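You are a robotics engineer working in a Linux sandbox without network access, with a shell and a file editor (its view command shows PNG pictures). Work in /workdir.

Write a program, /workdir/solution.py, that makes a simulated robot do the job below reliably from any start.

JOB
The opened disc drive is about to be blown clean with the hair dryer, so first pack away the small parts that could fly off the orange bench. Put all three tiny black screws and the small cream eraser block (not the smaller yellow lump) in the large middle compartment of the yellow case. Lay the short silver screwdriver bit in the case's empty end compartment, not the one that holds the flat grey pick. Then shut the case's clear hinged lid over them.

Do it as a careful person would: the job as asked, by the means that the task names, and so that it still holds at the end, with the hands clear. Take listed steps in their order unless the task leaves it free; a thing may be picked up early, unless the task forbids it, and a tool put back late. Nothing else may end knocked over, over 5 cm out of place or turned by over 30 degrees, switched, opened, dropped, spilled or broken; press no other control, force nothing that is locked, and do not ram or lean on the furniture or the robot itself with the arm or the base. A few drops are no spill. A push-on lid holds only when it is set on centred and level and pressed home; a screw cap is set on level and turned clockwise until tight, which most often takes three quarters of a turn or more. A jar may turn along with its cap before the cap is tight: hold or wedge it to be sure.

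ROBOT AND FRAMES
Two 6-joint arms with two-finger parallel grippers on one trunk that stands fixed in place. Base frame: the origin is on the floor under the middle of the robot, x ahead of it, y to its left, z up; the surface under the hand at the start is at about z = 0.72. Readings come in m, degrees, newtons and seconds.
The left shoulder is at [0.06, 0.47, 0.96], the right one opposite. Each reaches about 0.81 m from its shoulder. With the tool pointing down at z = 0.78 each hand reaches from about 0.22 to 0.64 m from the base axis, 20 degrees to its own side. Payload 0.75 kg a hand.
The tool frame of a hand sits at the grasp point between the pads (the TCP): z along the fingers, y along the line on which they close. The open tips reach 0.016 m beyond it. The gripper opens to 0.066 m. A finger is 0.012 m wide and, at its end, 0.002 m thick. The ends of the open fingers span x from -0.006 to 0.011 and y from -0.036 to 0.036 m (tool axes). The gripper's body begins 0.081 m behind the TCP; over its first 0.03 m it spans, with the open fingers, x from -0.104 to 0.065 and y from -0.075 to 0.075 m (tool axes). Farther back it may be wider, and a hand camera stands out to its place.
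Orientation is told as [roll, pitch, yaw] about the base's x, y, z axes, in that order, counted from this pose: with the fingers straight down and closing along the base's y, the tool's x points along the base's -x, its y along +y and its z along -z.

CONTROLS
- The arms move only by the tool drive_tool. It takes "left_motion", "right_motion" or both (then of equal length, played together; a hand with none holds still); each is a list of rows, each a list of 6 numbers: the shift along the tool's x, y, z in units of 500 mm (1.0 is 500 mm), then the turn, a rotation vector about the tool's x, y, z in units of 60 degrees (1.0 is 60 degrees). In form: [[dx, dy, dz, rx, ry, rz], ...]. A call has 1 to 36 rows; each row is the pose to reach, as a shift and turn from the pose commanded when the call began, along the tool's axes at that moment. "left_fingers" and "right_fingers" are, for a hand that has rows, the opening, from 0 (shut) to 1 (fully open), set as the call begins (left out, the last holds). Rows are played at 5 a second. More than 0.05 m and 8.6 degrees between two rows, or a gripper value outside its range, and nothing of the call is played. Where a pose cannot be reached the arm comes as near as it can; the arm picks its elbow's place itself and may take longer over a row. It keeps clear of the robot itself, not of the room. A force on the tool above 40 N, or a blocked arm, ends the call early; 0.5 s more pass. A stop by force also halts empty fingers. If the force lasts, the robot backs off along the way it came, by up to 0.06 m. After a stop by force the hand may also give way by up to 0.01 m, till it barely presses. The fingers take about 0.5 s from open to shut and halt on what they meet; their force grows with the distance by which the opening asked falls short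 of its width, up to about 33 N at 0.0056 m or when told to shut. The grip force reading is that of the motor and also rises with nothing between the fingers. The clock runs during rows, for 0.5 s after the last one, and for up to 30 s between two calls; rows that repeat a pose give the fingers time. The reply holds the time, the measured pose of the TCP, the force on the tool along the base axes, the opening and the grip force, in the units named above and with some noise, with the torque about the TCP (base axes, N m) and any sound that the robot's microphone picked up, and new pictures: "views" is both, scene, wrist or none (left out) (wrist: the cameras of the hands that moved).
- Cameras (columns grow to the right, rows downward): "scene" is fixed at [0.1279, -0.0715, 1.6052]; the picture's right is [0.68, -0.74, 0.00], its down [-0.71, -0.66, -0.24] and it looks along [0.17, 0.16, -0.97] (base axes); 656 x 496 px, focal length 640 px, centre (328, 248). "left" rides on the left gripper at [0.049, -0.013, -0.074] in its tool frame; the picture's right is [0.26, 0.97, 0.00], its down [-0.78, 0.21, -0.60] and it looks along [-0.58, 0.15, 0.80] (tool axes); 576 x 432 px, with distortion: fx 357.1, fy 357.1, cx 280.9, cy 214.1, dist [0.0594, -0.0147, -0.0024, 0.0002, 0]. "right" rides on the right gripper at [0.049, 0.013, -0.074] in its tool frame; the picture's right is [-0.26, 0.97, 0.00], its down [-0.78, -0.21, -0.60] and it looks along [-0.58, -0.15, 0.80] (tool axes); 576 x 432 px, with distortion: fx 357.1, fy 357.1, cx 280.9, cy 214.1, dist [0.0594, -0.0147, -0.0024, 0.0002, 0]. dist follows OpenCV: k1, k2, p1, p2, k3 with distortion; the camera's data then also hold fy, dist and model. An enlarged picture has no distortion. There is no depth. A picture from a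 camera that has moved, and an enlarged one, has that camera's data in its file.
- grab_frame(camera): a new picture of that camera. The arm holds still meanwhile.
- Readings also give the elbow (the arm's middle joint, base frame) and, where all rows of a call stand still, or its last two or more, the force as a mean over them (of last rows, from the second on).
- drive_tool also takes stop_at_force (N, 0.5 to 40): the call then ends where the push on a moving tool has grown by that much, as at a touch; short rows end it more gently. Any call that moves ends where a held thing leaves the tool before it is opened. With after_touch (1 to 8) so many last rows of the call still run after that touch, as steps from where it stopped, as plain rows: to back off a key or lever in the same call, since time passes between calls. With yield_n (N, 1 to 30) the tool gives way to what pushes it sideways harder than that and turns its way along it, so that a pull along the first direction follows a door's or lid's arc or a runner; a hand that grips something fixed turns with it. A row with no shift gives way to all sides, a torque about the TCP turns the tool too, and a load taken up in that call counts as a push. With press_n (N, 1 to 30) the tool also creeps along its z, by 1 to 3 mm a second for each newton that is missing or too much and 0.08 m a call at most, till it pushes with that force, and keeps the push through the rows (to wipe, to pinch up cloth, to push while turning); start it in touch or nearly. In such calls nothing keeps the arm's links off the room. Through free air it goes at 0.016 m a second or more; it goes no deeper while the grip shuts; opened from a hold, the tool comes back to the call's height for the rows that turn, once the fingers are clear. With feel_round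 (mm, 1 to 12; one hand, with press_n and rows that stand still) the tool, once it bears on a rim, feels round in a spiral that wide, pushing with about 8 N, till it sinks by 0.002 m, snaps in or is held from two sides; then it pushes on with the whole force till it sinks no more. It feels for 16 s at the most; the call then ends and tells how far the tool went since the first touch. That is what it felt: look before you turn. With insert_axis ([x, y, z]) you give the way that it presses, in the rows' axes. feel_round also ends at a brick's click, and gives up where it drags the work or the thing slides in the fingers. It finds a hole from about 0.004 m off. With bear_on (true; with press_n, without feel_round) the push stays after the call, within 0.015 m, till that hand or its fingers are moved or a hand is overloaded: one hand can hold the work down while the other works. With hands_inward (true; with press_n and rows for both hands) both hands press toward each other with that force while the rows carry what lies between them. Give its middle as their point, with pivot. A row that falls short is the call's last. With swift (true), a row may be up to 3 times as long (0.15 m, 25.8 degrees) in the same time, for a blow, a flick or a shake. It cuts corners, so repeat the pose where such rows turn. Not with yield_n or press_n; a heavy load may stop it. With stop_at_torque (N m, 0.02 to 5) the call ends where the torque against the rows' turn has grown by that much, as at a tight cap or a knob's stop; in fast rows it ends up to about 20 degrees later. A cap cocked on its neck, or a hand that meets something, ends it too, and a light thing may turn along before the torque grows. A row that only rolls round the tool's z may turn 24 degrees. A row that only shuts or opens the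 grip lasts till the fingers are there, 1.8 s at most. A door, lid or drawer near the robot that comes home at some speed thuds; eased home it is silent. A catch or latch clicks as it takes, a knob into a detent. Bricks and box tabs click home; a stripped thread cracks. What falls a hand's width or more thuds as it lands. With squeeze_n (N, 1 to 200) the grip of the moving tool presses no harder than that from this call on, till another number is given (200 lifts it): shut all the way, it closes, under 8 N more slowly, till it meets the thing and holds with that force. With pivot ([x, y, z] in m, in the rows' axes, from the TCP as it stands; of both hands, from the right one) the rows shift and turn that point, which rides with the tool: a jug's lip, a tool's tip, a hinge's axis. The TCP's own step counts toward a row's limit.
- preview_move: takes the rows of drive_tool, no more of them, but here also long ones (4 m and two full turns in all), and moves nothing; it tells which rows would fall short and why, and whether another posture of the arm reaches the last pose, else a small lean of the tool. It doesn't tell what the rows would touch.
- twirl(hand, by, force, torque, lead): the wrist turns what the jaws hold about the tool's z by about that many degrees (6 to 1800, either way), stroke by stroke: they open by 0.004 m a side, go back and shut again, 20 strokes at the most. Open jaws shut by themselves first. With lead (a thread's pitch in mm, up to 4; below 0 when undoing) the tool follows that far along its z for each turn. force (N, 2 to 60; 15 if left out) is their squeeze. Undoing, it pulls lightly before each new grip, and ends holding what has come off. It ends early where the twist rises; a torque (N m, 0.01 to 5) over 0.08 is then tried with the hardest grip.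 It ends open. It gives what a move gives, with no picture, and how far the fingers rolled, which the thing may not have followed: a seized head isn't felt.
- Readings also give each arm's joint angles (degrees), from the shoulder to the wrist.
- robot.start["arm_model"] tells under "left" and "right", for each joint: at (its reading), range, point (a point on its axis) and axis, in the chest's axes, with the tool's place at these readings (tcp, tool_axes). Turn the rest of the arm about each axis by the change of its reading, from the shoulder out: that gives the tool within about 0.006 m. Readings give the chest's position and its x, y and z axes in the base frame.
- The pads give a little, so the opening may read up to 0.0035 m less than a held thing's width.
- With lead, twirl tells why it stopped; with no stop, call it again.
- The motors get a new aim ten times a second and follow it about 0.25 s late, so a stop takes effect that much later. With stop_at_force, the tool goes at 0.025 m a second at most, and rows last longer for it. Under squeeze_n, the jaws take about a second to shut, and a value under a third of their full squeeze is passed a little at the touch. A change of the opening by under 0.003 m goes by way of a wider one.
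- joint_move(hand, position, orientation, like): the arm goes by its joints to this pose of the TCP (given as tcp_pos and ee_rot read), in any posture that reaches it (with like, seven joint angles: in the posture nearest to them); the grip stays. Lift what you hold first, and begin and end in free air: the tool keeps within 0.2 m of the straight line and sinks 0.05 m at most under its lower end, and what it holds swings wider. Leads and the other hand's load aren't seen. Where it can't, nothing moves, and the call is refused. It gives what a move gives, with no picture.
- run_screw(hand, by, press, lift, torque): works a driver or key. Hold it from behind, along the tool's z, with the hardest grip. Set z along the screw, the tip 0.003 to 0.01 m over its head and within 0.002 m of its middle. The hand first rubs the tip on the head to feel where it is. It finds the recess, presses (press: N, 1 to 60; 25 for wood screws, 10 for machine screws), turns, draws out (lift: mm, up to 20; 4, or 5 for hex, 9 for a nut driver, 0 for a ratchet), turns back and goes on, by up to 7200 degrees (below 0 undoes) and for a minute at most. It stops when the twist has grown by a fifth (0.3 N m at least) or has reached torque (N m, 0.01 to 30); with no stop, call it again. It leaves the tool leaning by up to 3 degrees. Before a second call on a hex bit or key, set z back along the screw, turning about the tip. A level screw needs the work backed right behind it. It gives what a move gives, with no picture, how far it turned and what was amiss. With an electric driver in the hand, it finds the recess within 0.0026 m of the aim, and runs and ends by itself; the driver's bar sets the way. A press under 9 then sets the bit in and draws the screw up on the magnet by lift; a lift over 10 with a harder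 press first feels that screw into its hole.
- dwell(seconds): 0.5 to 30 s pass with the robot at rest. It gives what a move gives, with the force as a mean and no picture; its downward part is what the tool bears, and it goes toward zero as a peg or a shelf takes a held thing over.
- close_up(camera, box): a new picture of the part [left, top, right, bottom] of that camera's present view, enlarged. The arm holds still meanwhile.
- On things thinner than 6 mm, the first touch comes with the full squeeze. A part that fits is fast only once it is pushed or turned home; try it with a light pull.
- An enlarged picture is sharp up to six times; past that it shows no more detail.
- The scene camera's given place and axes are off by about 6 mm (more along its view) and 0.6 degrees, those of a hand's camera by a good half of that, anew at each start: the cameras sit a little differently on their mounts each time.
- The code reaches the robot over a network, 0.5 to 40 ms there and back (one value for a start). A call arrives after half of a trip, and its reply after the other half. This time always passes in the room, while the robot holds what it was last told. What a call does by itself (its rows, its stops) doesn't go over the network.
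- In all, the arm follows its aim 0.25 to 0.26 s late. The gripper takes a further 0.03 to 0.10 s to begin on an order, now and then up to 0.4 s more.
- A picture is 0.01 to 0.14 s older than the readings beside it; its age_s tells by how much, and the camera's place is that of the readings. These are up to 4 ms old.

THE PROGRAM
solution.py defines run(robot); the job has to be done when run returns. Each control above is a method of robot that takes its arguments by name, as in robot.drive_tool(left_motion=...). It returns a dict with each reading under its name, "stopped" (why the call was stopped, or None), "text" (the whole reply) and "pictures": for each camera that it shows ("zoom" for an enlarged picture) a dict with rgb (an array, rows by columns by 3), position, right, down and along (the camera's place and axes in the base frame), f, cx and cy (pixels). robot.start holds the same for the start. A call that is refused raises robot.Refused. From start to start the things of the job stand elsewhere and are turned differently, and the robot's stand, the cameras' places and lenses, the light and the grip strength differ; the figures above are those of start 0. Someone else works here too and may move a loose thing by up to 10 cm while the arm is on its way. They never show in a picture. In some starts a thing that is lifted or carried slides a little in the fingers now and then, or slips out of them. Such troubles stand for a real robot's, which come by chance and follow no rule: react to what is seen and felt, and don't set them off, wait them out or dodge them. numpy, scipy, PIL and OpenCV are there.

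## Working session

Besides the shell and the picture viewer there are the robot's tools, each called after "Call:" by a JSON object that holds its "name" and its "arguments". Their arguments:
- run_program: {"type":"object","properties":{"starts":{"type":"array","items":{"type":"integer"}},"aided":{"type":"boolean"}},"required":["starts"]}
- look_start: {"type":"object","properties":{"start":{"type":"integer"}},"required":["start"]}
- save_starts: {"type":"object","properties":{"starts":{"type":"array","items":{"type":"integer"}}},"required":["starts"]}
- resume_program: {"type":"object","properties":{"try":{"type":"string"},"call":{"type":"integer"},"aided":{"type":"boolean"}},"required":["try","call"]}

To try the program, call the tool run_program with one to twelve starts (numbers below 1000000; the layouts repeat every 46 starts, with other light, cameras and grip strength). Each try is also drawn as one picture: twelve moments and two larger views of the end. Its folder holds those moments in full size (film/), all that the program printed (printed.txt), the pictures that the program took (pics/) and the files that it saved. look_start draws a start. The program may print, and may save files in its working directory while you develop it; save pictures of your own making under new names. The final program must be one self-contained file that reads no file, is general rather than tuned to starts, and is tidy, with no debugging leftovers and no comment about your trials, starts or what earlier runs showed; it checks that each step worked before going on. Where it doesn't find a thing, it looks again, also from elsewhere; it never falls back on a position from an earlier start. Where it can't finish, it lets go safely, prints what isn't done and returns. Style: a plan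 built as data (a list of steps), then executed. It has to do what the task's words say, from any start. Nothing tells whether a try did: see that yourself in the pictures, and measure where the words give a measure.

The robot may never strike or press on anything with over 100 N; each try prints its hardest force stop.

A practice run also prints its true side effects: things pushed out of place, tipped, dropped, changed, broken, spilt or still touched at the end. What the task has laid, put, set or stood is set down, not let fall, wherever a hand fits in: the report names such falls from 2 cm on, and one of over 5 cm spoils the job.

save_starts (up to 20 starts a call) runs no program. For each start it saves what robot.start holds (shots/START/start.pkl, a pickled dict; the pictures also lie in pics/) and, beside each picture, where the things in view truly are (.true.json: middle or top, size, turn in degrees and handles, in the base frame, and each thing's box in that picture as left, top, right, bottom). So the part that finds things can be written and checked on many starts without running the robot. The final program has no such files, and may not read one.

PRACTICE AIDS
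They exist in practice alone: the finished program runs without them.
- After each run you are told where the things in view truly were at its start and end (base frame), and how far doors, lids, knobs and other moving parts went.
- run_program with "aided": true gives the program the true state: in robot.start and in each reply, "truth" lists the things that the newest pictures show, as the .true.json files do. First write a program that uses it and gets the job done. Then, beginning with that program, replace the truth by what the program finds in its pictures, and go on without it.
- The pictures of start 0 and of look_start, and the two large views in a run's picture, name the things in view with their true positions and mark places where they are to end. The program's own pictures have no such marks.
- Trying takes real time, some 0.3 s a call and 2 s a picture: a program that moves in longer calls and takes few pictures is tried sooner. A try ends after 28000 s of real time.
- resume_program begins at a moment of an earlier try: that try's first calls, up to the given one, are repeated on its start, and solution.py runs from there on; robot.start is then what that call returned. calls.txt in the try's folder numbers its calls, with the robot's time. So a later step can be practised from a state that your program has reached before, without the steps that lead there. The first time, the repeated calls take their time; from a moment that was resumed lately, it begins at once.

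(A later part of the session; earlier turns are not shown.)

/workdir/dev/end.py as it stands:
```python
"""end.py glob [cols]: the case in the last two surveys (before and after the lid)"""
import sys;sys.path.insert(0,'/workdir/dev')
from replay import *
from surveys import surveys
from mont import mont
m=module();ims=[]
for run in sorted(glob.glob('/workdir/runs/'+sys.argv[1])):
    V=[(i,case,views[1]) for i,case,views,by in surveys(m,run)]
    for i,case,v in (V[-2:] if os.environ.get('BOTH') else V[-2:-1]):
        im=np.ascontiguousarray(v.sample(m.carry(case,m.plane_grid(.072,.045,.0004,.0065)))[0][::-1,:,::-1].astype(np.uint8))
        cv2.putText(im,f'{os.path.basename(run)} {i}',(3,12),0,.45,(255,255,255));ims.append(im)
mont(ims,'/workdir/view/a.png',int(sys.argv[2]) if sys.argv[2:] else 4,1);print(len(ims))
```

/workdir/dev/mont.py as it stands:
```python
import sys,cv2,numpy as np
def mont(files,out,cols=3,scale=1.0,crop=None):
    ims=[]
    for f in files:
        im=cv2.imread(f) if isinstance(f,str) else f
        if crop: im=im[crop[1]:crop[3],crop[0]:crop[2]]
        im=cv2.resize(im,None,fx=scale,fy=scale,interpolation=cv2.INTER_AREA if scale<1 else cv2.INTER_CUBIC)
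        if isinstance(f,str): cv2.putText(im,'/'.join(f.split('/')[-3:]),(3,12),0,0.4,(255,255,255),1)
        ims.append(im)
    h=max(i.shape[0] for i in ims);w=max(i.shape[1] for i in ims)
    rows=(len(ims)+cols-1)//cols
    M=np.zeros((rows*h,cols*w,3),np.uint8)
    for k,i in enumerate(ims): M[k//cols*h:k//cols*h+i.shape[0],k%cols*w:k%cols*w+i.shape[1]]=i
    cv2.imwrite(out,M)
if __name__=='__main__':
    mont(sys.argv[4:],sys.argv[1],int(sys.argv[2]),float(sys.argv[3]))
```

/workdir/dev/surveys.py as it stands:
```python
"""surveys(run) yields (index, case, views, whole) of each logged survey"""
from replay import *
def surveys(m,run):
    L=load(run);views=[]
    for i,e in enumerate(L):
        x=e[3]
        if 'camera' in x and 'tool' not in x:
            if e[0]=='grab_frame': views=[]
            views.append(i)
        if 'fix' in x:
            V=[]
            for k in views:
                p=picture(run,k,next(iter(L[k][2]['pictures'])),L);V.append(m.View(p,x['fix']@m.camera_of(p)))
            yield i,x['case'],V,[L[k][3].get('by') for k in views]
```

Call:
{"name": "run_program", "arguments": {"starts": [124,125,126,127,128,129,130,131,132,135,136,137]}}

```text
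start 124: the program ran to its end; ended at 338 s after 225 calls; force stops 0; side effects: none; picture: runs/045_start124/film.png
truly, at the start (base frame, m): laptop screw middle [0.414, 0.153, 0.723], turned 88.0 degrees; screw case middle well top [0.375, -0.072, 0.723], turned -90.0 degrees; laptop screw middle [0.441, -0.315, 0.723], turned -100.0 degrees; eraser middle [0.349, 0.143, 0.723], turned -124.0 degrees; driver bit middle [0.421, 0.054, 0.723], turned 17.0 degrees; screw case near well top [0.333, -0.072, 0.723], turned -90.0 degrees; clear case lid middle [0.38, -0.126, 0.774], turned to 110.0 degrees (shut 0.0, open 180.0); hair dryer cord middle [0.493, -0.253, 0.726]; screw case middle [0.38, -0.07, 0.729], turned -90.0 degrees; prying pick middle [0.424, -0.055, 0.724], turned -90.0 degrees; mains tester middle [0.623, -0.211, 0.727], turned 5.0 degrees; flat screwdriver middle [0.665, -0.221, 0.729], turned 12.0 degrees; near memory clip middle [0.617, -0.038, 0.748], turned to 0.0 degrees (shut 0.0, open 4.0); test lead middle [0.507, 0.325, 0.73]; network plug middle [0.503, 0.356, 0.724], turned -137.0 degrees; memory module middle [0.651, -0.03, 0.746], turned -85.0 degrees
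truly, at the end (base frame, m): laptop screw middle [0.378, -0.053, 0.726], turned 56.0 degrees; screw case middle well top [0.369, -0.071, 0.723], turned -90.0 degrees; eraser middle [0.368, -0.092, 0.726], turned 0.0 degrees; driver bit middle [0.33, -0.072, 0.726], turned -91.0 degrees; screw case near well top [0.328, -0.071, 0.723], turned -90.0 degrees; clear case lid middle [0.374, -0.071, 0.739], turned to -0.0 degrees (shut 0.0, open 180.0); network plug middle [0.503, 0.356, 0.724], turned -137.0 degrees; test lead middle [0.507, 0.325, 0.73]; hair dryer cord middle [0.493, -0.253, 0.726]; white network cable middle [0.547, 0.482, 0.736]; white usb lead middle [0.551, 0.479, 0.734]; rosin lump middle [0.592, -0.443, 0.744], turned -90.0 degrees; charger cable middle [0.551, 0.529, 0.726]; test lead middle [0.607, 0.364, 0.748]; solder coil middle [0.621, -0.467, 0.746], turned -90.0 degrees; zero knob middle [0.604, 0.308, 0.755], turned to -0.0 degrees (shut -90.0, open 90.0)
truly, parts that move: clear case lid turns from 0 (shut) to 180 (open) degrees: 110 at the start, -0 to 110.1 on the way, -0 at the end; near memory clip turns from 0 (shut) to 4 (open) degrees: 0 at the start, 0 to 0 on the way, 0 at the end; zero knob turns from -90 (shut) to 90 (open) degrees: -0 at the start, -0 to -0 on the way, -0 at the end; black laptop lid turns from 0 (shut) to 125 (open) degrees: -0 at the start, -0 to -0 on the way, -0 at the end; far memory clip turns from 0 (shut) to 4 (open) degrees: 0 at the start, 0 to 0 on the way, 0 at the end; laser sled slides from 0 (shut) to 16 (open) mm: 0 at the start, 0 to 0 on the way, 0 at the end; silver laptop lid turns from 0 (shut) to 130 (open) degrees: -0 at the start, -0 to -0 on the way, -0 at the end; tweezer arm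 turns from 0 (shut) to 3 (open) degrees: -0 at the start, -0 to -0 on the way, -0 at the end
The screws, the eraser and the bit are packed and the lid is shut.

start 125: the program ran to its end; ended at 817 s after 461 calls; force stops 0; side effects: none; picture: runs/045_start125/film.png
truly, at the start (base frame, m): laptop screw middle [0.398, -0.064, 0.723], turned -13.0 degrees; screw case middle well top [0.492, -0.033, 0.723], turned -45.0 degrees; laptop screw middle [0.476, -0.213, 0.723], turned 117.0 degrees; eraser middle [0.435, 0.069, 0.723], turned 54.0 degrees; driver bit middle [0.352, 0.066, 0.723], turned 150.0 degrees; screw case near well top [0.463, -0.062, 0.723], turned -45.0 degrees; clear case lid middle [0.535, -0.068, 0.774], turned to 110.0 degrees (shut 0.0, open 180.0); screw case middle [0.495, -0.028, 0.729], turned -45.0 degrees; prying pick middle [0.515, 0.013, 0.724], turned -45.0 degrees; red meter plug middle [0.343, 0.366, 0.758], turned -57.0 degrees; test lead middle [0.306, 0.341, 0.73]; network plug middle [0.28, 0.36, 0.724], turned -92.0 degrees; zero knob middle [0.386, 0.398, 0.755], turned to -0.0 degrees (shut -90.0, open 90.0); range dial middle [0.343, 0.417, 0.756], turned to -0.0 degrees (shut 0.0, open 330.0); hair dryer cord middle [0.704, -0.078, 0.726]; test lead middle [0.349, 0.439, 0.748]
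truly, at the end (base frame, m): laptop screw middle [0.489, -0.013, 0.725], turned -178.0 degrees; screw case middle well top [0.489, -0.038, 0.723], turned -45.0 degrees; eraser middle [0.494, -0.057, 0.726], turned 43.0 degrees; driver bit middle [0.461, -0.065, 0.726], turned 136.0 degrees; screw case near well top [0.46, -0.068, 0.723], turned -45.0 degrees; clear case lid middle [0.492, -0.034, 0.739], turned to -0.0 degrees (shut 0.0, open 180.0); black meter plug middle [0.298, 0.435, 0.758], turned -57.0 degrees; red meter plug middle [0.343, 0.366, 0.758], turned -57.0 degrees; range dial middle [0.343, 0.417, 0.756], turned to -0.0 degrees (shut 0.0, open 330.0); test lead middle [0.349, 0.439, 0.748]; zero knob middle [0.386, 0.398, 0.755], turned to -0.0 degrees (shut -90.0, open 90.0); test lead middle [0.306, 0.341, 0.73]; network plug middle [0.28, 0.36, 0.724], turned -92.0 degrees; multimeter middle [0.375, 0.435, 0.737], turned -57.0 degrees; white network cable middle [0.223, 0.481, 0.736]; white usb lead middle [0.227, 0.481, 0.734]
truly, parts that move: clear case lid turns from 0 (shut) to 180 (open) degrees: 110 at the start, -0 to 110.1 on the way, -0 at the end; zero knob turns from -90 (shut) to 90 (open) degrees: -0 at the start, -0 to -0 on the way, -0 at the end; range dial turns from 0 (shut) to 330 (open) degrees: -0 at the start, -0 to -0 on the way, -0 at the end; near memory clip turns from 0 (shut) to 4 (open) degrees: 0 at the start, 0 to 0 on the way, 0 at the end; black laptop lid turns from 0 (shut) to 125 (open) degrees: -0 at the start, -0 to -0 on the way, -0 at the end; far memory clip turns from 0 (shut) to 4 (open) degrees: 0 at the start, 0 to 0 on the way, 0 at the end; laser sled slides from 0 (shut) to 16 (open) mm: 0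 at the start, 0 to 0 on the way, 0 at the end; drive spindle turns from 0 (shut) to 360 (open) degrees: -0 at the start, -0 to -0 on the way, -0 at the end
Could not put the second screw in the middle compartment at this attempt: the screw is not in its compartment.
Could not put the third screw in the middle compartment at this attempt: no arm can take the screw where it lies.
Could not put the third screw in the middle compartment at this attempt: no arm can take the screw where it lies.
Could not put the third screw in the middle compartment at this attempt: no arm can take the screw where it lies.
Could not put the third screw in the middle compartment at this attempt: no arm can take the screw where it lies.
Could not put the third screw in the middle compartment at this attempt: no arm can take the screw where it lies.
The screws, the eraser and the bit are packed and the lid is shut.

start 126: the program ran to its end; ended at 324 s after 225 calls; force stops 0; side effects: none; picture: runs/045_start126/film.png
truly, at the start (base frame, m): laptop screw middle [0.338, 0.078, 0.723], turned 105.0 degrees; screw case middle well top [0.457, 0.002, 0.723], turned -45.0 degrees; eraser middle [0.351, 0.202, 0.723], turned 25.0 degrees; driver bit middle [0.266, 0.061, 0.723], turned -121.0 degrees; screw case near well top [0.428, -0.027, 0.723], turned -45.0 degrees; clear case lid middle [0.499, -0.033, 0.774], turned to 110.0 degrees (shut 0.0, open 180.0); prying pick middle [0.48, 0.048, 0.724], turned -45.0 degrees; screw case middle [0.46, 0.007, 0.729], turned -45.0 degrees; test lead middle [0.27, 0.377, 0.73]; near memory clip middle [0.604, 0.198, 0.748], turned to 0.0 degrees (shut 0.0, open 4.0); network plug middle [0.245, 0.395, 0.724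], turned -92.0 degrees; zero knob middle [0.351, 0.433, 0.755], turned to -0.0 degrees (shut -90.0, open 90.0); laser sled middle [0.565, 0.333, 0.76], slid to 0.0 (shut 0.0, open 0.016); memory module middle [0.623, 0.227, 0.746], turned -40.0 degrees; opened laptop middle [0.612, 0.231, 0.74], turned -40.0 degrees; black laptop lid middle [0.611, 0.23, 0.723], turned to -0.0 degrees (shut 0.0, open 125.0)
truly, at the end (base frame, m): laptop screw middle [0.448, 0.014, 0.725], turned -141.0 degrees; screw case middle well top [0.456, 0.002, 0.723], turned -45.0 degrees; eraser middle [0.466, -0.017, 0.726], turned 45.0 degrees; driver bit middle [0.427, -0.026, 0.726], turned -45.0 degrees; screw case near well top [0.427, -0.028, 0.723], turned -45.0 degrees; clear case lid middle [0.459, 0.006, 0.739], turned to -0.0 degrees (shut 0.0, open 180.0); red meter plug middle [0.307, 0.401, 0.758], turned -57.0 degrees; range dial middle [0.307, 0.452, 0.756], turned to -0.0 degrees (shut 0.0, open 330.0); black meter plug middle [0.263, 0.47, 0.758], turned -57.0 degrees; zero knob middle [0.351, 0.433, 0.755], turned to -0.0 degrees (shut -90.0, open 90.0); test lead middle [0.313, 0.475, 0.748]; test lead middle [0.27, 0.377, 0.73]; network plug middle [0.245, 0.395, 0.724], turned -92.0 degrees; multimeter middle [0.34, 0.471, 0.737], turned -57.0 degrees; white usb lead middle [0.192, 0.516, 0.734]; white network cable middle [0.187, 0.516, 0.736]
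truly, parts that move: clear case lid turns from 0 (shut) to 180 (open) degrees: 110 at the start, -0 to 110.1 on the way, -0 at the end; near memory clip turns from 0 (shut) to 4 (open) degrees: 0 at the start, 0 to 0 on the way, 0 at the end; zero knob turns from -90 (shut) to 90 (open) degrees: -0 at the start, -0 to -0 on the way, -0 at the end; laser sled slides from 0 (shut) to 16 (open) mm: 0 at the start, 0 to 0 on the way, 0 at the end; black laptop lid turns from 0 (shut) to 125 (open) degrees: -0 at the start, -0 to -0 on the way, -0 at the end; range dial turns from 0 (shut) to 330 (open) degrees: -0 at the start, -0 to -0 on the way, -0 at the end; far memory clip turns from 0 (shut) to 4 (open) degrees: 0 at the start, 0 to 0 on the way, 0 at the end
The screws, the eraser and the bit are packed and the lid is shut.

start 127: the program ran to its end; ended at 393 s after 254 calls; force stops 0; side effects: none; picture: runs/045_start127/film.png
truly, at the start (base frame, m): laptop screw middle [0.437, 0.055, 0.723], turned 96.0 degrees; screw case middle well top [0.475, -0.072, 0.723], turned -90.0 degrees; eraser middle [0.418, 0.103, 0.723], turned -47.0 degrees; driver bit middle [0.363, -0.089, 0.723], turned -139.0 degrees; screw case near well top [0.433, -0.072, 0.723], turned -90.0 degrees; clear case lid middle [0.48, -0.126, 0.774], turned to 110.0 degrees (shut 0.0, open 180.0); hair dryer cord middle [0.593, -0.253, 0.726]; screw case middle [0.48, -0.07, 0.729], turned -90.0 degrees; prying pick middle [0.524, -0.055, 0.724], turned -90.0 degrees; flat screwdriver middle [0.765, -0.221, 0.729], turned 12.0 degrees; mains tester middle [0.723, -0.211, 0.727], turned 5.0 degrees; rosin lump middle [0.692, -0.443, 0.744], turned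 -90.0 degrees; test lead middle [0.607, 0.325, 0.73]; red meter plug middle [0.651, 0.316, 0.758], turned -102.0 degrees; solder coil middle [0.721, -0.467, 0.746], turned -90.0 degrees; silver laptop lid middle [0.727, -0.46, 0.738], turned to -0.0 degrees (shut 0.0, open 130.0)
truly, at the end (base frame, m): laptop screw middle [0.484, -0.087, 0.726], turned -92.0 degrees; screw case middle well top [0.473, -0.071, 0.723], turned -91.0 degrees; eraser middle [0.466, -0.086, 0.726], turned -179.0 degrees; driver bit middle [0.426, -0.07, 0.726], turned -91.0 degrees; screw case near well top [0.432, -0.071, 0.723], turned -91.0 degrees; clear case lid middle [0.478, -0.071, 0.739], turned to -0.0 degrees (shut 0.0, open 180.0); floor fan vanes middle [0.284, -0.664, 0.99], turned to 0.0 degrees (shut 0.0, open 180.0); network plug middle [0.603, 0.356, 0.724], turned -137.0 degrees; test lead middle [0.607, 0.325, 0.73]; hair dryer cord middle [0.593, -0.253, 0.726]; phone plug middle [0.62, 0.518, 0.726], turned 98.0 degrees; red meter plug middle [0.651, 0.316, 0.758], turned -102.0 degrees
truly, parts that move: clear case lid turns from 0 (shut) to 180 (open) degrees: 110 at the start, -0 to 110.2 on the way, -0 at the end; silver laptop lid turns from 0 (shut) to 130 (open) degrees: -0 at the start, -0 to -0 on the way, -0 at the end; near memory clip turns from 0 (shut) to 4 (open) degrees: 0 at the start, 0 to 0 on the way, 0 at the end; black laptop lid turns from 0 (shut) to 125 (open) degrees: -0 at the start, -0 to -0 on the way, -0 at the end; far memory clip turns from 0 (shut) to 4 (open) degrees: 0 at the start, 0 to 0 on the way, 0 at the end; laser sled slides from 0 (shut) to 16 (open) mm: 0 at the start, 0 to 0 on the way, 0 at the end; zero knob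 turns from -90 (shut) to 90 (open) degrees: -0 at the start, -0 to -0 on the way, -0 at the end; range dial turns from 0 (shut) to 330 (open) degrees: -0 at the start, -0 to -0 on the way, -0 at the end
Could not put the third screw in the middle compartment at this attempt: the right fingers feel nothing between them.
The screws, the eraser and the bit are packed and the lid is shut.

start 128: the program ran to its end; ended at 331 s after 208 calls; force stops 0; side effects: none; picture: runs/045_start128/film.png
truly, at the start (base frame, m): screw case middle well top [0.457, 0.003, 0.723], turned -45.0 degrees; laptop screw middle [0.563, -0.107, 0.723], turned 144.0 degrees; eraser middle [0.349, 0.12, 0.723], turned -39.0 degrees; driver bit middle [0.385, -0.09, 0.723], turned -176.0 degrees; screw case near well top [0.428, -0.027, 0.723], turned -45.0 degrees; clear case lid middle [0.499, -0.032, 0.774], turned to 110.0 degrees (shut 0.0, open 180.0); prying pick middle [0.48, 0.049, 0.724], turned -45.0 degrees; screw case middle [0.46, 0.007, 0.729], turned -45.0 degrees; near memory clip middle [0.604, 0.198, 0.748], turned to 0.0 degrees (shut 0.0, open 4.0); laser sled middle [0.565, 0.333, 0.76], slid to 0.0 (shut 0.0, open 0.016); red meter plug middle [0.307, 0.401, 0.758], turned -57.0 degrees; memory module middle [0.623, 0.227, 0.746], turned -40.0 degrees; opened laptop middle [0.612, 0.231, 0.74], turned -40.0 degrees; black laptop lid middle [0.611, 0.23, 0.723], turned to -0.0 degrees (shut 0.0, open 125.0); drive spindle middle [0.602, 0.324, 0.76], turned to -0.0 degrees (shut 0.0, open 360.0); test lead middle [0.27, 0.377, 0.73]
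truly, at the end (base frame, m): screw case middle well top [0.453, -0.002, 0.723], turned -45.0 degrees; eraser middle [0.464, -0.016, 0.726], turned 46.0 degrees; driver bit middle [0.425, -0.031, 0.726], turned -45.0 degrees; screw case near well top [0.424, -0.031, 0.723], turned -45.0 degrees; clear case lid middle [0.456, 0.003, 0.739], turned to -0.0 degrees (shut 0.0, open 180.0); red meter plug middle [0.307, 0.401, 0.758], turned -57.0 degrees; range dial middle [0.307, 0.452, 0.756], turned to -0.0 degrees (shut 0.0, open 330.0); black meter plug middle [0.263, 0.47, 0.758], turned -57.0 degrees; zero knob middle [0.351, 0.433, 0.755], turned to -0.0 degrees (shut -90.0, open 90.0); test lead middle [0.313, 0.475, 0.748]; test lead middle [0.27, 0.377, 0.73]; network plug middle [0.245, 0.395, 0.724], turned -92.0 degrees; multimeter middle [0.339, 0.471, 0.737], turned -57.0 degrees; white usb lead middle [0.192, 0.516, 0.734]; white network cable middle [0.187, 0.516, 0.736]; phone plug middle [0.282, 0.529, 0.723], turned -40.0 degrees
truly, parts that move: clear case lid turns from 0 (shut) to 180 (open) degrees: 110 at the start, -0 to 110.1 on the way, -0 at the end; near memory clip turns from 0 (shut) to 4 (open) degrees: 0 at the start, 0 to 0 on the way, 0 at the end; laser sled slides from 0 (shut) to 16 (open) mm: 0 at the start, 0 to 0 on the way, 0 at the end; black laptop lid turns from 0 (shut) to 125 (open) degrees: -0 at the start, -0 to -0 on the way, -0 at the end; drive spindle turns from 0 (shut) to 360 (open) degrees: -0 at the start, -0 to -0 on the way, -0 at the end; range dial turns from 0 (shut) to 330 (open) degrees: -0 at the start, -0 to -0 on the way, -0 at the end; zero knob turns from -90 (shut) to 90 (open) degrees: -0 at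 the start, -0 to -0 on the way, -0 at the end; far memory clip turns from 0 (shut) to 4 (open) degrees: 0 at the start, 0 to 0 on the way, 0 at the end
The screws, the eraser and the bit are packed and the lid is shut.

start 129: the program ran to its end; ended at 690 s after 396 calls; force stops 0; side effects: none; picture: runs/045_start129/film.png
truly, at the start (base frame, m): screw case middle well top [0.475, -0.072, 0.723], turned -90.0 degrees; laptop screw middle [0.5, -0.314, 0.723], turned 102.0 degrees; eraser middle [0.435, 0.051, 0.723], turned -116.0 degrees; driver bit middle [0.343, 0.081, 0.723], turned -94.0 degrees; screw case near well top [0.433, -0.072, 0.723], turned -90.0 degrees; clear case lid middle [0.48, -0.126, 0.774], turned to 110.0 degrees (shut 0.0, open 180.0); hair dryer cord middle [0.593, -0.253, 0.726]; screw case middle [0.48, -0.07, 0.729], turned -90.0 degrees; prying pick middle [0.524, -0.055, 0.724], turned -90.0 degrees; mains tester middle [0.722, -0.211, 0.727], turned 5.0 degrees; flat screwdriver middle [0.765, -0.221, 0.729], turned 11.0 degrees; near memory clip middle [0.717, -0.038, 0.748], turned to 0.0 degrees (shut 0.0, open 4.0); rosin lump middle [0.692, -0.443, 0.744], turned -90.0 degrees; memory module middle [0.751, -0.03, 0.746], turned -85.0 degrees; opened laptop middle [0.746, -0.019, 0.74], turned -85.0 degrees; solder coil middle [0.721, -0.467, 0.746], turned -90.0 degrees
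truly, at the end (base frame, m): screw case middle well top [0.475, -0.071, 0.723], turned -90.0 degrees; eraser middle [0.466, -0.089, 0.726], turned 178.0 degrees; driver bit middle [0.433, -0.073, 0.726], turned -91.0 degrees; screw case near well top [0.433, -0.071, 0.723], turned -90.0 degrees; clear case lid middle [0.48, -0.071, 0.739], turned to -0.0 degrees (shut 0.0, open 180.0); floor fan vanes middle [0.283, -0.664, 0.99], turned to 0.0 degrees (shut 0.0, open 180.0); network plug middle [0.603, 0.356, 0.724], turned -137.0 degrees; test lead middle [0.607, 0.325, 0.73]; hair dryer cord middle [0.593, -0.253, 0.726]
truly, parts that move: clear case lid turns from 0 (shut) to 180 (open) degrees: 110 at the start, -0 to 110.1 on the way, -0 at the end; near memory clip turns from 0 (shut) to 4 (open) degrees: 0 at the start, 0 to 0 on the way, 0 at the end; black laptop lid turns from 0 (shut) to 125 (open) degrees: -0 at the start, -0 to -0 on the way, -0 at the end; far memory clip turns from 0 (shut) to 4 (open) degrees: 0 at the start, 0 to 0 on the way, 0 at the end; laser sled slides from 0 (shut) to 16 (open) mm: 0 at the start, 0 to 0 on the way, 0 at the end; silver laptop lid turns from 0 (shut) to 130 (open) degrees: -0 at the start, -0 to -0 on the way, -0 at the end; tweezer arm turns from 0 (shut) to 3 (open) degrees: -0 at the start, -0 to -0 on the way, -0 at the end; zero knob turns from -90 (shut) to 90 (open) degrees: -0 at the start, -0 to -0 on the way, -0 at the end
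Could not put the second screw in the middle compartment at this attempt: the screw is not in its compartment.
Could not put the third screw in the middle compartment at this attempt: the screw is not where it was seen.
Could not put the third screw in the middle compartment at this attempt: the screw is not where it was seen.
Could not put the third screw in the middle compartment at this attempt: the screw is not where it was seen.
Could not put the third screw in the middle compartment at this attempt: the screw is not where it was seen.
The screws, the eraser and the bit are packed and the lid is shut.

start 130: the program ran to its end; ended at 341 s after 217 calls; force stops 0; side effects: none; picture: runs/045_start130/film.png
truly, at the start (base frame, m): screw case middle well top [0.475, -0.072, 0.723], turned -90.0 degrees; eraser middle [0.531, 0.035, 0.723], turned 4.0 degrees; driver bit middle [0.441, 0.05, 0.723], turned 7.0 degrees; screw case near well top [0.433, -0.072, 0.723], turned -90.0 degrees; clear case lid middle [0.48, -0.126, 0.774], turned to 110.0 degrees (shut 0.0, open 180.0); screw case middle [0.48, -0.07, 0.729], turned -90.0 degrees; hair dryer cord middle [0.593, -0.253, 0.726]; prying pick middle [0.524, -0.055, 0.724], turned -90.0 degrees; mains tester middle [0.722, -0.211, 0.727], turned 5.0 degrees; flat screwdriver middle [0.765, -0.221, 0.729], turned 11.0 degrees; adapter lead middle [0.627, 0.633, 0.733]; rosin lump middle [0.692, -0.443, 0.744], turned -90.0 degrees; memory module middle [0.751, -0.03, 0.746], turned -85.0 degrees; opened laptop middle [0.746, -0.019, 0.74], turned -85.0 degrees; laptop charger middle [0.653, 0.593, 0.733], turned -158.0 degrees; phone plug middle [0.62, 0.517, 0.726],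 turned 98.0 degrees
truly, at the end (base frame, m): screw case middle well top [0.475, -0.07, 0.723], turned -90.0 degrees; eraser middle [0.465, -0.088, 0.726], turned 0.0 degrees; driver bit middle [0.436, -0.072, 0.726], turned 84.0 degrees; screw case near well top [0.433, -0.07, 0.723], turned -90.0 degrees; clear case lid middle [0.48, -0.07, 0.739], turned to -0.0 degrees (shut 0.0, open 180.0); floor fan vanes middle [0.283, -0.664, 0.99], turned to 0.0 degrees (shut 0.0, open 180.0); network plug middle [0.603, 0.356, 0.724], turned -137.0 degrees; hair dryer cord middle [0.593, -0.253, 0.726]; test lead middle [0.607, 0.325, 0.73]; phone plug middle [0.62, 0.517, 0.726], turned 98.0 degrees
truly, parts that move: clear case lid turns from 0 (shut) to 180 (open) degrees: 110 at the start, -0 to 110.1 on the way, -0 at the end; black laptop lid turns from 0 (shut) to 125 (open) degrees: -0 at the start, -0 to -0 on the way, -0 at the end; disc tray slides from 0 (shut) to 95 (open) mm: 0 at the start, 0 to 0 on the way, 0 at the end; zero knob turns from -90 (shut) to 90 (open) degrees: -0 at the start, -0 to -0 on the way, -0 at the end; range dial turns from 0 (shut) to 330 (open) degrees: -0 at the start, -0 to -0 on the way, -0 at the end; silver laptop lid turns from 0 (shut) to 130 (open) degrees: -0 at the start, -0 to -0 on the way, -0 at the end; floor fan vanes turns from 0 (shut) to 180 (open) degrees: 0 at the start, 0 to 0 on the way, 0 at the end
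The screws, the eraser and the bit are packed and the lid is shut.

start 131: the program ran to its end; ended at 342 s after 237 calls; force stops 0; side effects: none; picture: runs/045_start131/film.png
truly, at the start (base frame, m): laptop screw middle [0.399, 0.147, 0.723], turned 73.0 degrees; screw case middle well top [0.493, -0.033, 0.723], turned -45.0 degrees; eraser middle [0.332, 0.103, 0.723], turned -135.0 degrees; driver bit middle [0.338, -0.061, 0.723], turned -95.0 degrees; screw case near well top [0.463, -0.062, 0.723], turned -45.0 degrees; clear case lid middle [0.535, -0.068, 0.774], turned to 110.0 degrees (shut 0.0, open 180.0); screw case middle [0.495, -0.028, 0.729], turned -45.0 degrees; red meter plug middle [0.343, 0.366, 0.758], turned -57.0 degrees; prying pick middle [0.515, 0.013, 0.724], turned -45.0 degrees; test lead middle [0.305, 0.341, 0.73]; zero knob middle [0.386, 0.398, 0.755], turned to -0.0 degrees (shut -90.0, open 90.0); laser sled middle [0.6, 0.298, 0.76], slid to 0.0 (shut 0.0, open 0.016); near memory clip middle [0.64, 0.162, 0.748], turned to 0.0 degrees (shut 0.0, open 4.0); range dial middle [0.343, 0.417, 0.756], turned to -0.0 degrees (shut 0.0, open 330.0); drive spindle middle [0.638, 0.289, 0.76], turned to -0.0 degrees (shut 0.0, open 360.0); disc tray middle [0.628, 0.304, 0.756], slid to 0.0 (shut 0.0, open 0.095)
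truly, at the end (base frame, m): laptop screw middle [0.482, -0.019, 0.726], turned 71.0 degrees; screw case middle well top [0.49, -0.035, 0.723], turned -45.0 degrees; eraser middle [0.495, -0.053, 0.726], turned -134.0 degrees; driver bit middle [0.457, -0.071, 0.726], turned -46.0 degrees; screw case near well top [0.46, -0.065, 0.723], turned -45.0 degrees; clear case lid middle [0.493, -0.031, 0.739], turned to -0.0 degrees (shut 0.0, open 180.0); range dial middle [0.343, 0.417, 0.756], turned to -0.0 degrees (shut 0.0, open 330.0); red meter plug middle [0.343, 0.366, 0.758], turned -57.0 degrees; test lead middle [0.349, 0.439, 0.748]; zero knob middle [0.386, 0.398, 0.755], turned to -0.0 degrees (shut -90.0, open 90.0); test lead middle [0.305, 0.341, 0.73]; multimeter middle [0.375, 0.436, 0.737], turned -57.0 degrees; network plug middle [0.28, 0.36, 0.724], turned -92.0 degrees; white network cable middle [0.223, 0.481, 0.736]; white usb lead middle [0.227, 0.481, 0.734]; phone plug middle [0.317, 0.494, 0.723], turned -40.0 degrees
truly, parts that move: clear case lid turns from 0 (shut) to 180 (open) degrees: 110 at the start, -0 to 110.1 on the way, -0 at the end; zero knob turns from -90 (shut) to 90 (open) degrees: -0 at the start, -0 to -0 on the way, -0 at the end; laser sled slides from 0 (shut) to 16 (open) mm: 0 at the start, 0 to 0 on the way, 0 at the end; near memory clip turns from 0 (shut) to 4 (open) degrees: 0 at the start, 0 to 0 on the way, 0 at the end; range dial turns from 0 (shut) to 330 (open) degrees: -0 at the start, -0 to -0 on the way, -0 at the end; drive spindle turns from 0 (shut) to 360 (open) degrees: -0 at the start, -0 to -0 on the way, -0 at the end; disc tray slides from 0 (shut) to 95 (open) mm: 0 at the start, 0 to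 0 on the way, 0 at the end; black laptop lid turns from 0 (shut) to 125 (open) degrees: -0 at the start, -0 to -0 on the way, -0 at the end
The screws, the eraser and the bit are packed and the lid is shut.

start 132: the program ran to its end; ended at 347 s after 212 calls; force stops 0; side effects: none; picture: runs/045_start132/film.png
truly, at the start (base frame, m): laptop screw middle [0.379, 0.059, 0.723], turned 60.0 degrees; screw case middle well top [0.475, -0.072, 0.723], turned -90.0 degrees; laptop screw middle [0.305, 0.143, 0.723], turned -61.0 degrees; laptop screw middle [0.53, -0.236, 0.723], turned 95.0 degrees; eraser middle [0.539, 0.076, 0.723], turned 68.0 degrees; driver bit middle [0.35, -0.105, 0.723], turned 5.0 degrees; screw case near well top [0.433, -0.072, 0.723], turned -90.0 degrees; clear case lid middle [0.48, -0.126, 0.774], turned to 110.0 degrees (shut 0.0, open 180.0); hair dryer cord middle [0.593, -0.253, 0.726]; screw case middle [0.48, -0.07, 0.729], turned -90.0 degrees; prying pick middle [0.524, -0.055, 0.724], turned -90.0 degrees; flat screwdriver middle [0.765, -0.221, 0.729], turned 12.0 degrees; mains tester middle [0.723, -0.211, 0.727], turned 5.0 degrees; rosin lump middle [0.692, -0.443, 0.744], turned -90.0 degrees; solder coil middle [0.721, -0.467, 0.746], turned -90.0 degrees; near memory clip middle [0.717, -0.038, 0.748], turned to 0.0 degrees (shut 0.0, open 4.0)
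truly, at the end (base frame, m): laptop screw middle [0.483, -0.055, 0.725], turned 140.0 degrees; screw case middle well top [0.474, -0.072, 0.723], turned -90.0 degrees; laptop screw middle [0.477, -0.051, 0.726], turned -175.0 degrees; eraser middle [0.468, -0.089, 0.726], turned 4.0 degrees; driver bit middle [0.434, -0.071, 0.726], turned 89.0 degrees; screw case near well top [0.433, -0.071, 0.723], turned -90.0 degrees; clear case lid middle [0.479, -0.071, 0.739], turned to -0.0 degrees (shut 0.0, open 180.0); floor fan vanes middle [0.284, -0.664, 0.99], turned to 0.0 degrees (shut 0.0, open 180.0); network plug middle [0.603, 0.356, 0.724], turned -137.0 degrees; test lead middle [0.607, 0.325, 0.73]; hair dryer cord middle [0.593, -0.253, 0.726]; red meter plug middle [0.651, 0.316, 0.758], turned -102.0 degrees
truly, parts that move: clear case lid turns from 0 (shut) to 180 (open) degrees: 110 at the start, -0 to 110.1 on the way, -0 at the end; near memory clip turns from 0 (shut) to 4 (open) degrees: 0 at the start, 0 to 0 on the way, 0 at the end; black laptop lid turns from 0 (shut) to 125 (open) degrees: -0 at the start, -0 to -0 on the way, -0 at the end; far memory clip turns from 0 (shut) to 4 (open) degrees: 0 at the start, 0 to 0 on the way, 0 at the end; laser sled slides from 0 (shut) to 16 (open) mm: 0 at the start, 0 to 0 on the way, 0 at the end; zero knob turns from -90 (shut) to 90 (open) degrees: -0 at the start, -0 to -0 on the way, -0 at the end; range dial turns from 0 (shut) to 330 (open) degrees: -0 at the start, -0 to -0 on the way, -0 at the end; floor fan vanes turns from 0 (shut) to 180 (open) degrees: 0 at the start, 0 to 0 on the way, 0 at the end
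The screws, the eraser and the bit are packed and the lid is shut.

start 135: the program ran to its end; ended at 323 s after 228 calls; force stops 0; side effects: none; picture: runs/045_start135/film.png
truly, at the start (base frame, m): screw case middle well top [0.475, -0.072, 0.723], turned -90.0 degrees; laptop screw middle [0.412, -0.009, 0.723], turned 166.0 degrees; eraser middle [0.52, 0.056, 0.723], turned -141.0 degrees; driver bit middle [0.336, 0.149, 0.723], turned -42.0 degrees; screw case near well top [0.433, -0.072, 0.723], turned -90.0 degrees; clear case lid middle [0.48, -0.126, 0.774], turned to 110.0 degrees (shut 0.0, open 180.0); screw case middle [0.48, -0.07, 0.729], turned -90.0 degrees; hair dryer cord middle [0.593, -0.253, 0.726]; prying pick middle [0.524, -0.055, 0.724], turned -90.0 degrees; test lead middle [0.607, 0.325, 0.73]; red meter plug middle [0.651, 0.316, 0.758], turned -102.0 degrees; network plug middle [0.603, 0.356, 0.724], turned -137.0 degrees; zero knob middle [0.704, 0.308, 0.755], turned to -0.0 degrees (shut -90.0, open 90.0); range dial middle [0.687, 0.352, 0.756], turned to -0.0 degrees (shut 0.0, open 330.0); black meter plug middle [0.668, 0.396, 0.758], turned -102.0 degrees; mains tester middle [0.722, -0.211, 0.727], turned 5.0 degrees
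truly, at the end (base frame, m): screw case middle well top [0.473, -0.07, 0.723], turned -90.0 degrees; laptop screw middle [0.484, -0.09, 0.726], turned 91.0 degrees; eraser middle [0.464, -0.085, 0.726], turned 176.0 degrees; driver bit middle [0.434, -0.07, 0.726], turned 91.0 degrees; screw case near well top [0.432, -0.07, 0.723], turned -90.0 degrees; clear case lid middle [0.478, -0.069, 0.739], turned to -0.0 degrees (shut 0.0, open 180.0); floor fan vanes middle [0.283, -0.664, 0.99], turned to 0.0 degrees (shut 0.0, open 180.0); network plug middle [0.603, 0.356, 0.724], turned -137.0 degrees; test lead middle [0.607, 0.325, 0.73]; hair dryer cord middle [0.593, -0.253, 0.726]; red meter plug middle [0.651, 0.316, 0.758], turned -102.0 degrees; phone plug middle [0.62, 0.517, 0.726], turned 98.0 degrees; black meter plug middle [0.668, 0.396, 0.758], turned -102.0 degrees; white network cable middle [0.648, 0.482, 0.736]
truly, parts that move: clear case lid turns from 0 (shut) to 180 (open) degrees: 110 at the start, -0 to 110.1 on the way, -0 at the end; zero knob turns from -90 (shut) to 90 (open) degrees: -0 at the start, -0 to -0 on the way, -0 at the end; range dial turns from 0 (shut) to 330 (open) degrees: -0 at the start, -0 to -0 on the way, -0 at the end; black laptop lid turns from 0 (shut) to 125 (open) degrees: -0 at the start, -0 to -0 on the way, -0 at the end; laser sled slides from 0 (shut) to 16 (open) mm: 0 at the start, 0 to 0 on the way, 0 at the end; drive spindle turns from 0 (shut) to 360 (open) degrees: -0 at the start, -0 to -0 on the way, -0 at the end; disc tray slides from 0 (shut) to 95 (open) mm: 0 at the start, 0 to 0 on the way, 0 at the end; silver laptop lid turns from 0 (shut) to 130 (open) degrees: -0 at the start, -0 to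 -0 on the way, -0 at the end
The screws, the eraser and the bit are packed and the lid is shut.

start 136: the program ran to its end; ended at 674 s after 442 calls; force stops 0; side effects: none; picture: runs/045_start136/film.png
truly, at the start (base frame, m): laptop screw middle [0.379, -0.003, 0.723], turned 35.0 degrees; screw case middle well top [0.475, -0.072, 0.723], turned -90.0 degrees; laptop screw middle [0.385, -0.087, 0.723], turned 91.0 degrees; eraser middle [0.397, 0.072, 0.723], turned -135.0 degrees; driver bit middle [0.339, -0.093, 0.723], turned -154.0 degrees; screw case near well top [0.433, -0.072, 0.723], turned -90.0 degrees; clear case lid middle [0.48, -0.126, 0.774], turned to 110.0 degrees (shut 0.0, open 180.0); screw case middle [0.48, -0.07, 0.729], turned -90.0 degrees; prying pick middle [0.524, -0.055, 0.724], turned -90.0 degrees; hair dryer cord middle [0.593, -0.253, 0.726]; test lead middle [0.607, 0.325, 0.73]; red meter plug middle [0.651, 0.316, 0.758], turned -102.0 degrees; network plug middle [0.603, 0.356, 0.724], turned -137.0 degrees; zero knob middle [0.704, 0.308, 0.755], turned to -0.0 degrees (shut -90.0, open 90.0); range dial middle [0.687, 0.352, 0.756], turned to -0.0 degrees (shut 0.0, open 330.0); black meter plug middle [0.668, 0.396, 0.758], turned -102.0 degrees
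truly, at the end (base frame, m): screw case middle well top [0.473, -0.072, 0.723], turned -90.0 degrees; eraser middle [0.468, -0.095, 0.726], turned 169.0 degrees; driver bit middle [0.433, -0.071, 0.726], turned -91.0 degrees; screw case near well top [0.432, -0.071, 0.723], turned -90.0 degrees; clear case lid middle [0.478, -0.071, 0.739], turned to -0.0 degrees (shut 0.0, open 180.0); floor fan vanes middle [0.283, -0.664, 0.99], turned to 0.0 degrees (shut 0.0, open 180.0); network plug middle [0.603, 0.356, 0.724], turned -137.0 degrees; test lead middle [0.607, 0.325, 0.73]; hair dryer cord middle [0.593, -0.253, 0.726]; phone plug middle [0.62, 0.517, 0.726], turned 98.0 degrees; red meter plug middle [0.651, 0.316, 0.758], turned -102.0 degrees
truly, parts that move: clear case lid turns from 0 (shut) to 180 (open) degrees: 110 at the start, -0 to 110.2 on the way, -0 at the end; zero knob turns from -90 (shut) to 90 (open) degrees: -0 at the start, -0 to -0 on the way, -0 at the end; range dial turns from 0 (shut) to 330 (open) degrees: -0 at the start, -0 to -0 on the way, -0 at the end; near memory clip turns from 0 (shut) to 4 (open) degrees: 0 at the start, 0 to 0 on the way, 0 at the end; black laptop lid turns from 0 (shut) to 125 (open) degrees: -0 at the start, -0 to -0 on the way, -0 at the end; far memory clip turns from 0 (shut) to 4 (open) degrees: 0 at the start, 0 to 0 on the way, 0 at the end; laser sled slides from 0 (shut) to 16 (open) mm: 0 at the start, 0 to 0 on the way, 0 at the end; drive spindle turns from 0 (shut) to 360 (open) degrees: -0 at the start, -0 to -0 on the way, -0 at the end
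Could not put the second screw in the middle compartment at this attempt: the screw is not in its compartment.
Could not put the second screw in the middle compartment at this attempt: the left fingers feel nothing between them.
Could not put the third screw in the middle compartment at this attempt: the screw is not where it was seen.
Could not put the third screw in the middle compartment at this attempt: the screw is not where it was seen.
Could not put the third screw in the middle compartment at this attempt: the screw is not where it was seen.
Could not put the eraser in the middle compartment at this attempt: the eraser is not where it was seen.
The screws, the eraser and the bit are packed and the lid is shut.

start 137: the program ran to its end; ended at 347 s after 234 calls; force stops 0; side effects: none; picture: runs/045_start137/film.png
truly, at the start (base frame, m): laptop screw middle [0.424, 0.213, 0.723], turned -25.0 degrees; screw case middle well top [0.475, -0.072, 0.723], turned -90.0 degrees; laptop screw middle [0.503, -0.332, 0.723], turned 138.0 degrees; eraser middle [0.528, 0.006, 0.723], turned 7.0 degrees; driver bit middle [0.328, 0.097, 0.723], turned 50.0 degrees; screw case near well top [0.433, -0.072, 0.723], turned -90.0 degrees; clear case lid middle [0.48, -0.126, 0.774], turned to 110.0 degrees (shut 0.0, open 180.0); screw case middle [0.48, -0.07, 0.729], turned -90.0 degrees; hair dryer cord middle [0.593, -0.253, 0.726]; prying pick middle [0.524, -0.055, 0.724], turned -90.0 degrees; mains tester middle [0.722, -0.211, 0.727], turned 5.0 degrees; flat screwdriver middle [0.765, -0.221, 0.729], turned 11.0 degrees; test lead middle [0.607, 0.325, 0.73]; red meter plug middle [0.651, 0.316, 0.758], turned -102.0 degrees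; near memory clip middle [0.717, -0.038, 0.748], turned to 0.0 degrees (shut 0.0, open 4.0); rosin lump middle [0.692, -0.443, 0.744], turned -90.0 degrees
truly, at the end (base frame, m): laptop screw middle [0.493, -0.092, 0.726], turned 162.0 degrees; screw case middle well top [0.475, -0.073, 0.723], turned -89.0 degrees; eraser middle [0.464, -0.09, 0.726], turned -4.0 degrees; driver bit middle [0.43, -0.077, 0.726], turned 93.0 degrees; screw case near well top [0.433, -0.073, 0.723], turned -89.0 degrees; clear case lid middle [0.48, -0.072, 0.739], turned to -0.0 degrees (shut 0.0, open 180.0); floor fan vanes middle [0.283, -0.664, 0.99], turned to 0.0 degrees (shut 0.0, open 180.0); network plug middle [0.603, 0.356, 0.724], turned -137.0 degrees; test lead middle [0.607, 0.325, 0.73]; hair dryer cord middle [0.593, -0.253, 0.726]; red meter plug middle [0.651, 0.316, 0.758], turned -102.0 degrees; phone plug middle [0.62, 0.517, 0.726], turned 98.0 degrees
truly, parts that move: clear case lid turns from 0 (shut) to 180 (open) degrees: 110 at the start, -0 to 110.1 on the way, -0 at the end; near memory clip turns from 0 (shut) to 4 (open) degrees: 0 at the start, 0 to 0 on the way, 0 at the end; black laptop lid turns from 0 (shut) to 125 (open) degrees: -0 at the start, -0 to -0 on the way, -0 at the end; far memory clip turns from 0 (shut) to 4 (open) degrees: 0 at the start, 0 to 0 on the way, 0 at the end; laser sled slides from 0 (shut) to 16 (open) mm: 0 at the start, 0 to 0 on the way, 0 at the end; silver laptop lid turns from 0 (shut) to 130 (open) degrees: -0 at the start, -0 to -0 on the way, -0 at the end; tweezer arm turns from 0 (shut) to 3 (open) degrees: -0 at the start, -0 to -0 on the way, -0 at the end; zero knob turns from -90 (shut)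 to 90 (open) degrees: -0 at the start, -0 to -0 on the way, -0 at the end
The screws, the eraser and the bit are packed and the lid is shut.
```

```bash
cd /workdir && ls runs | tail -15 && python dev/end.py '045*'
```

```text
044_start122
044_start301
044_start97
045_start124
045_start125
045_start126
045_start127
045_start128
045_start129
045_start130
045_start131
045_start132
045_start135
045_start136
045_start137
12
```

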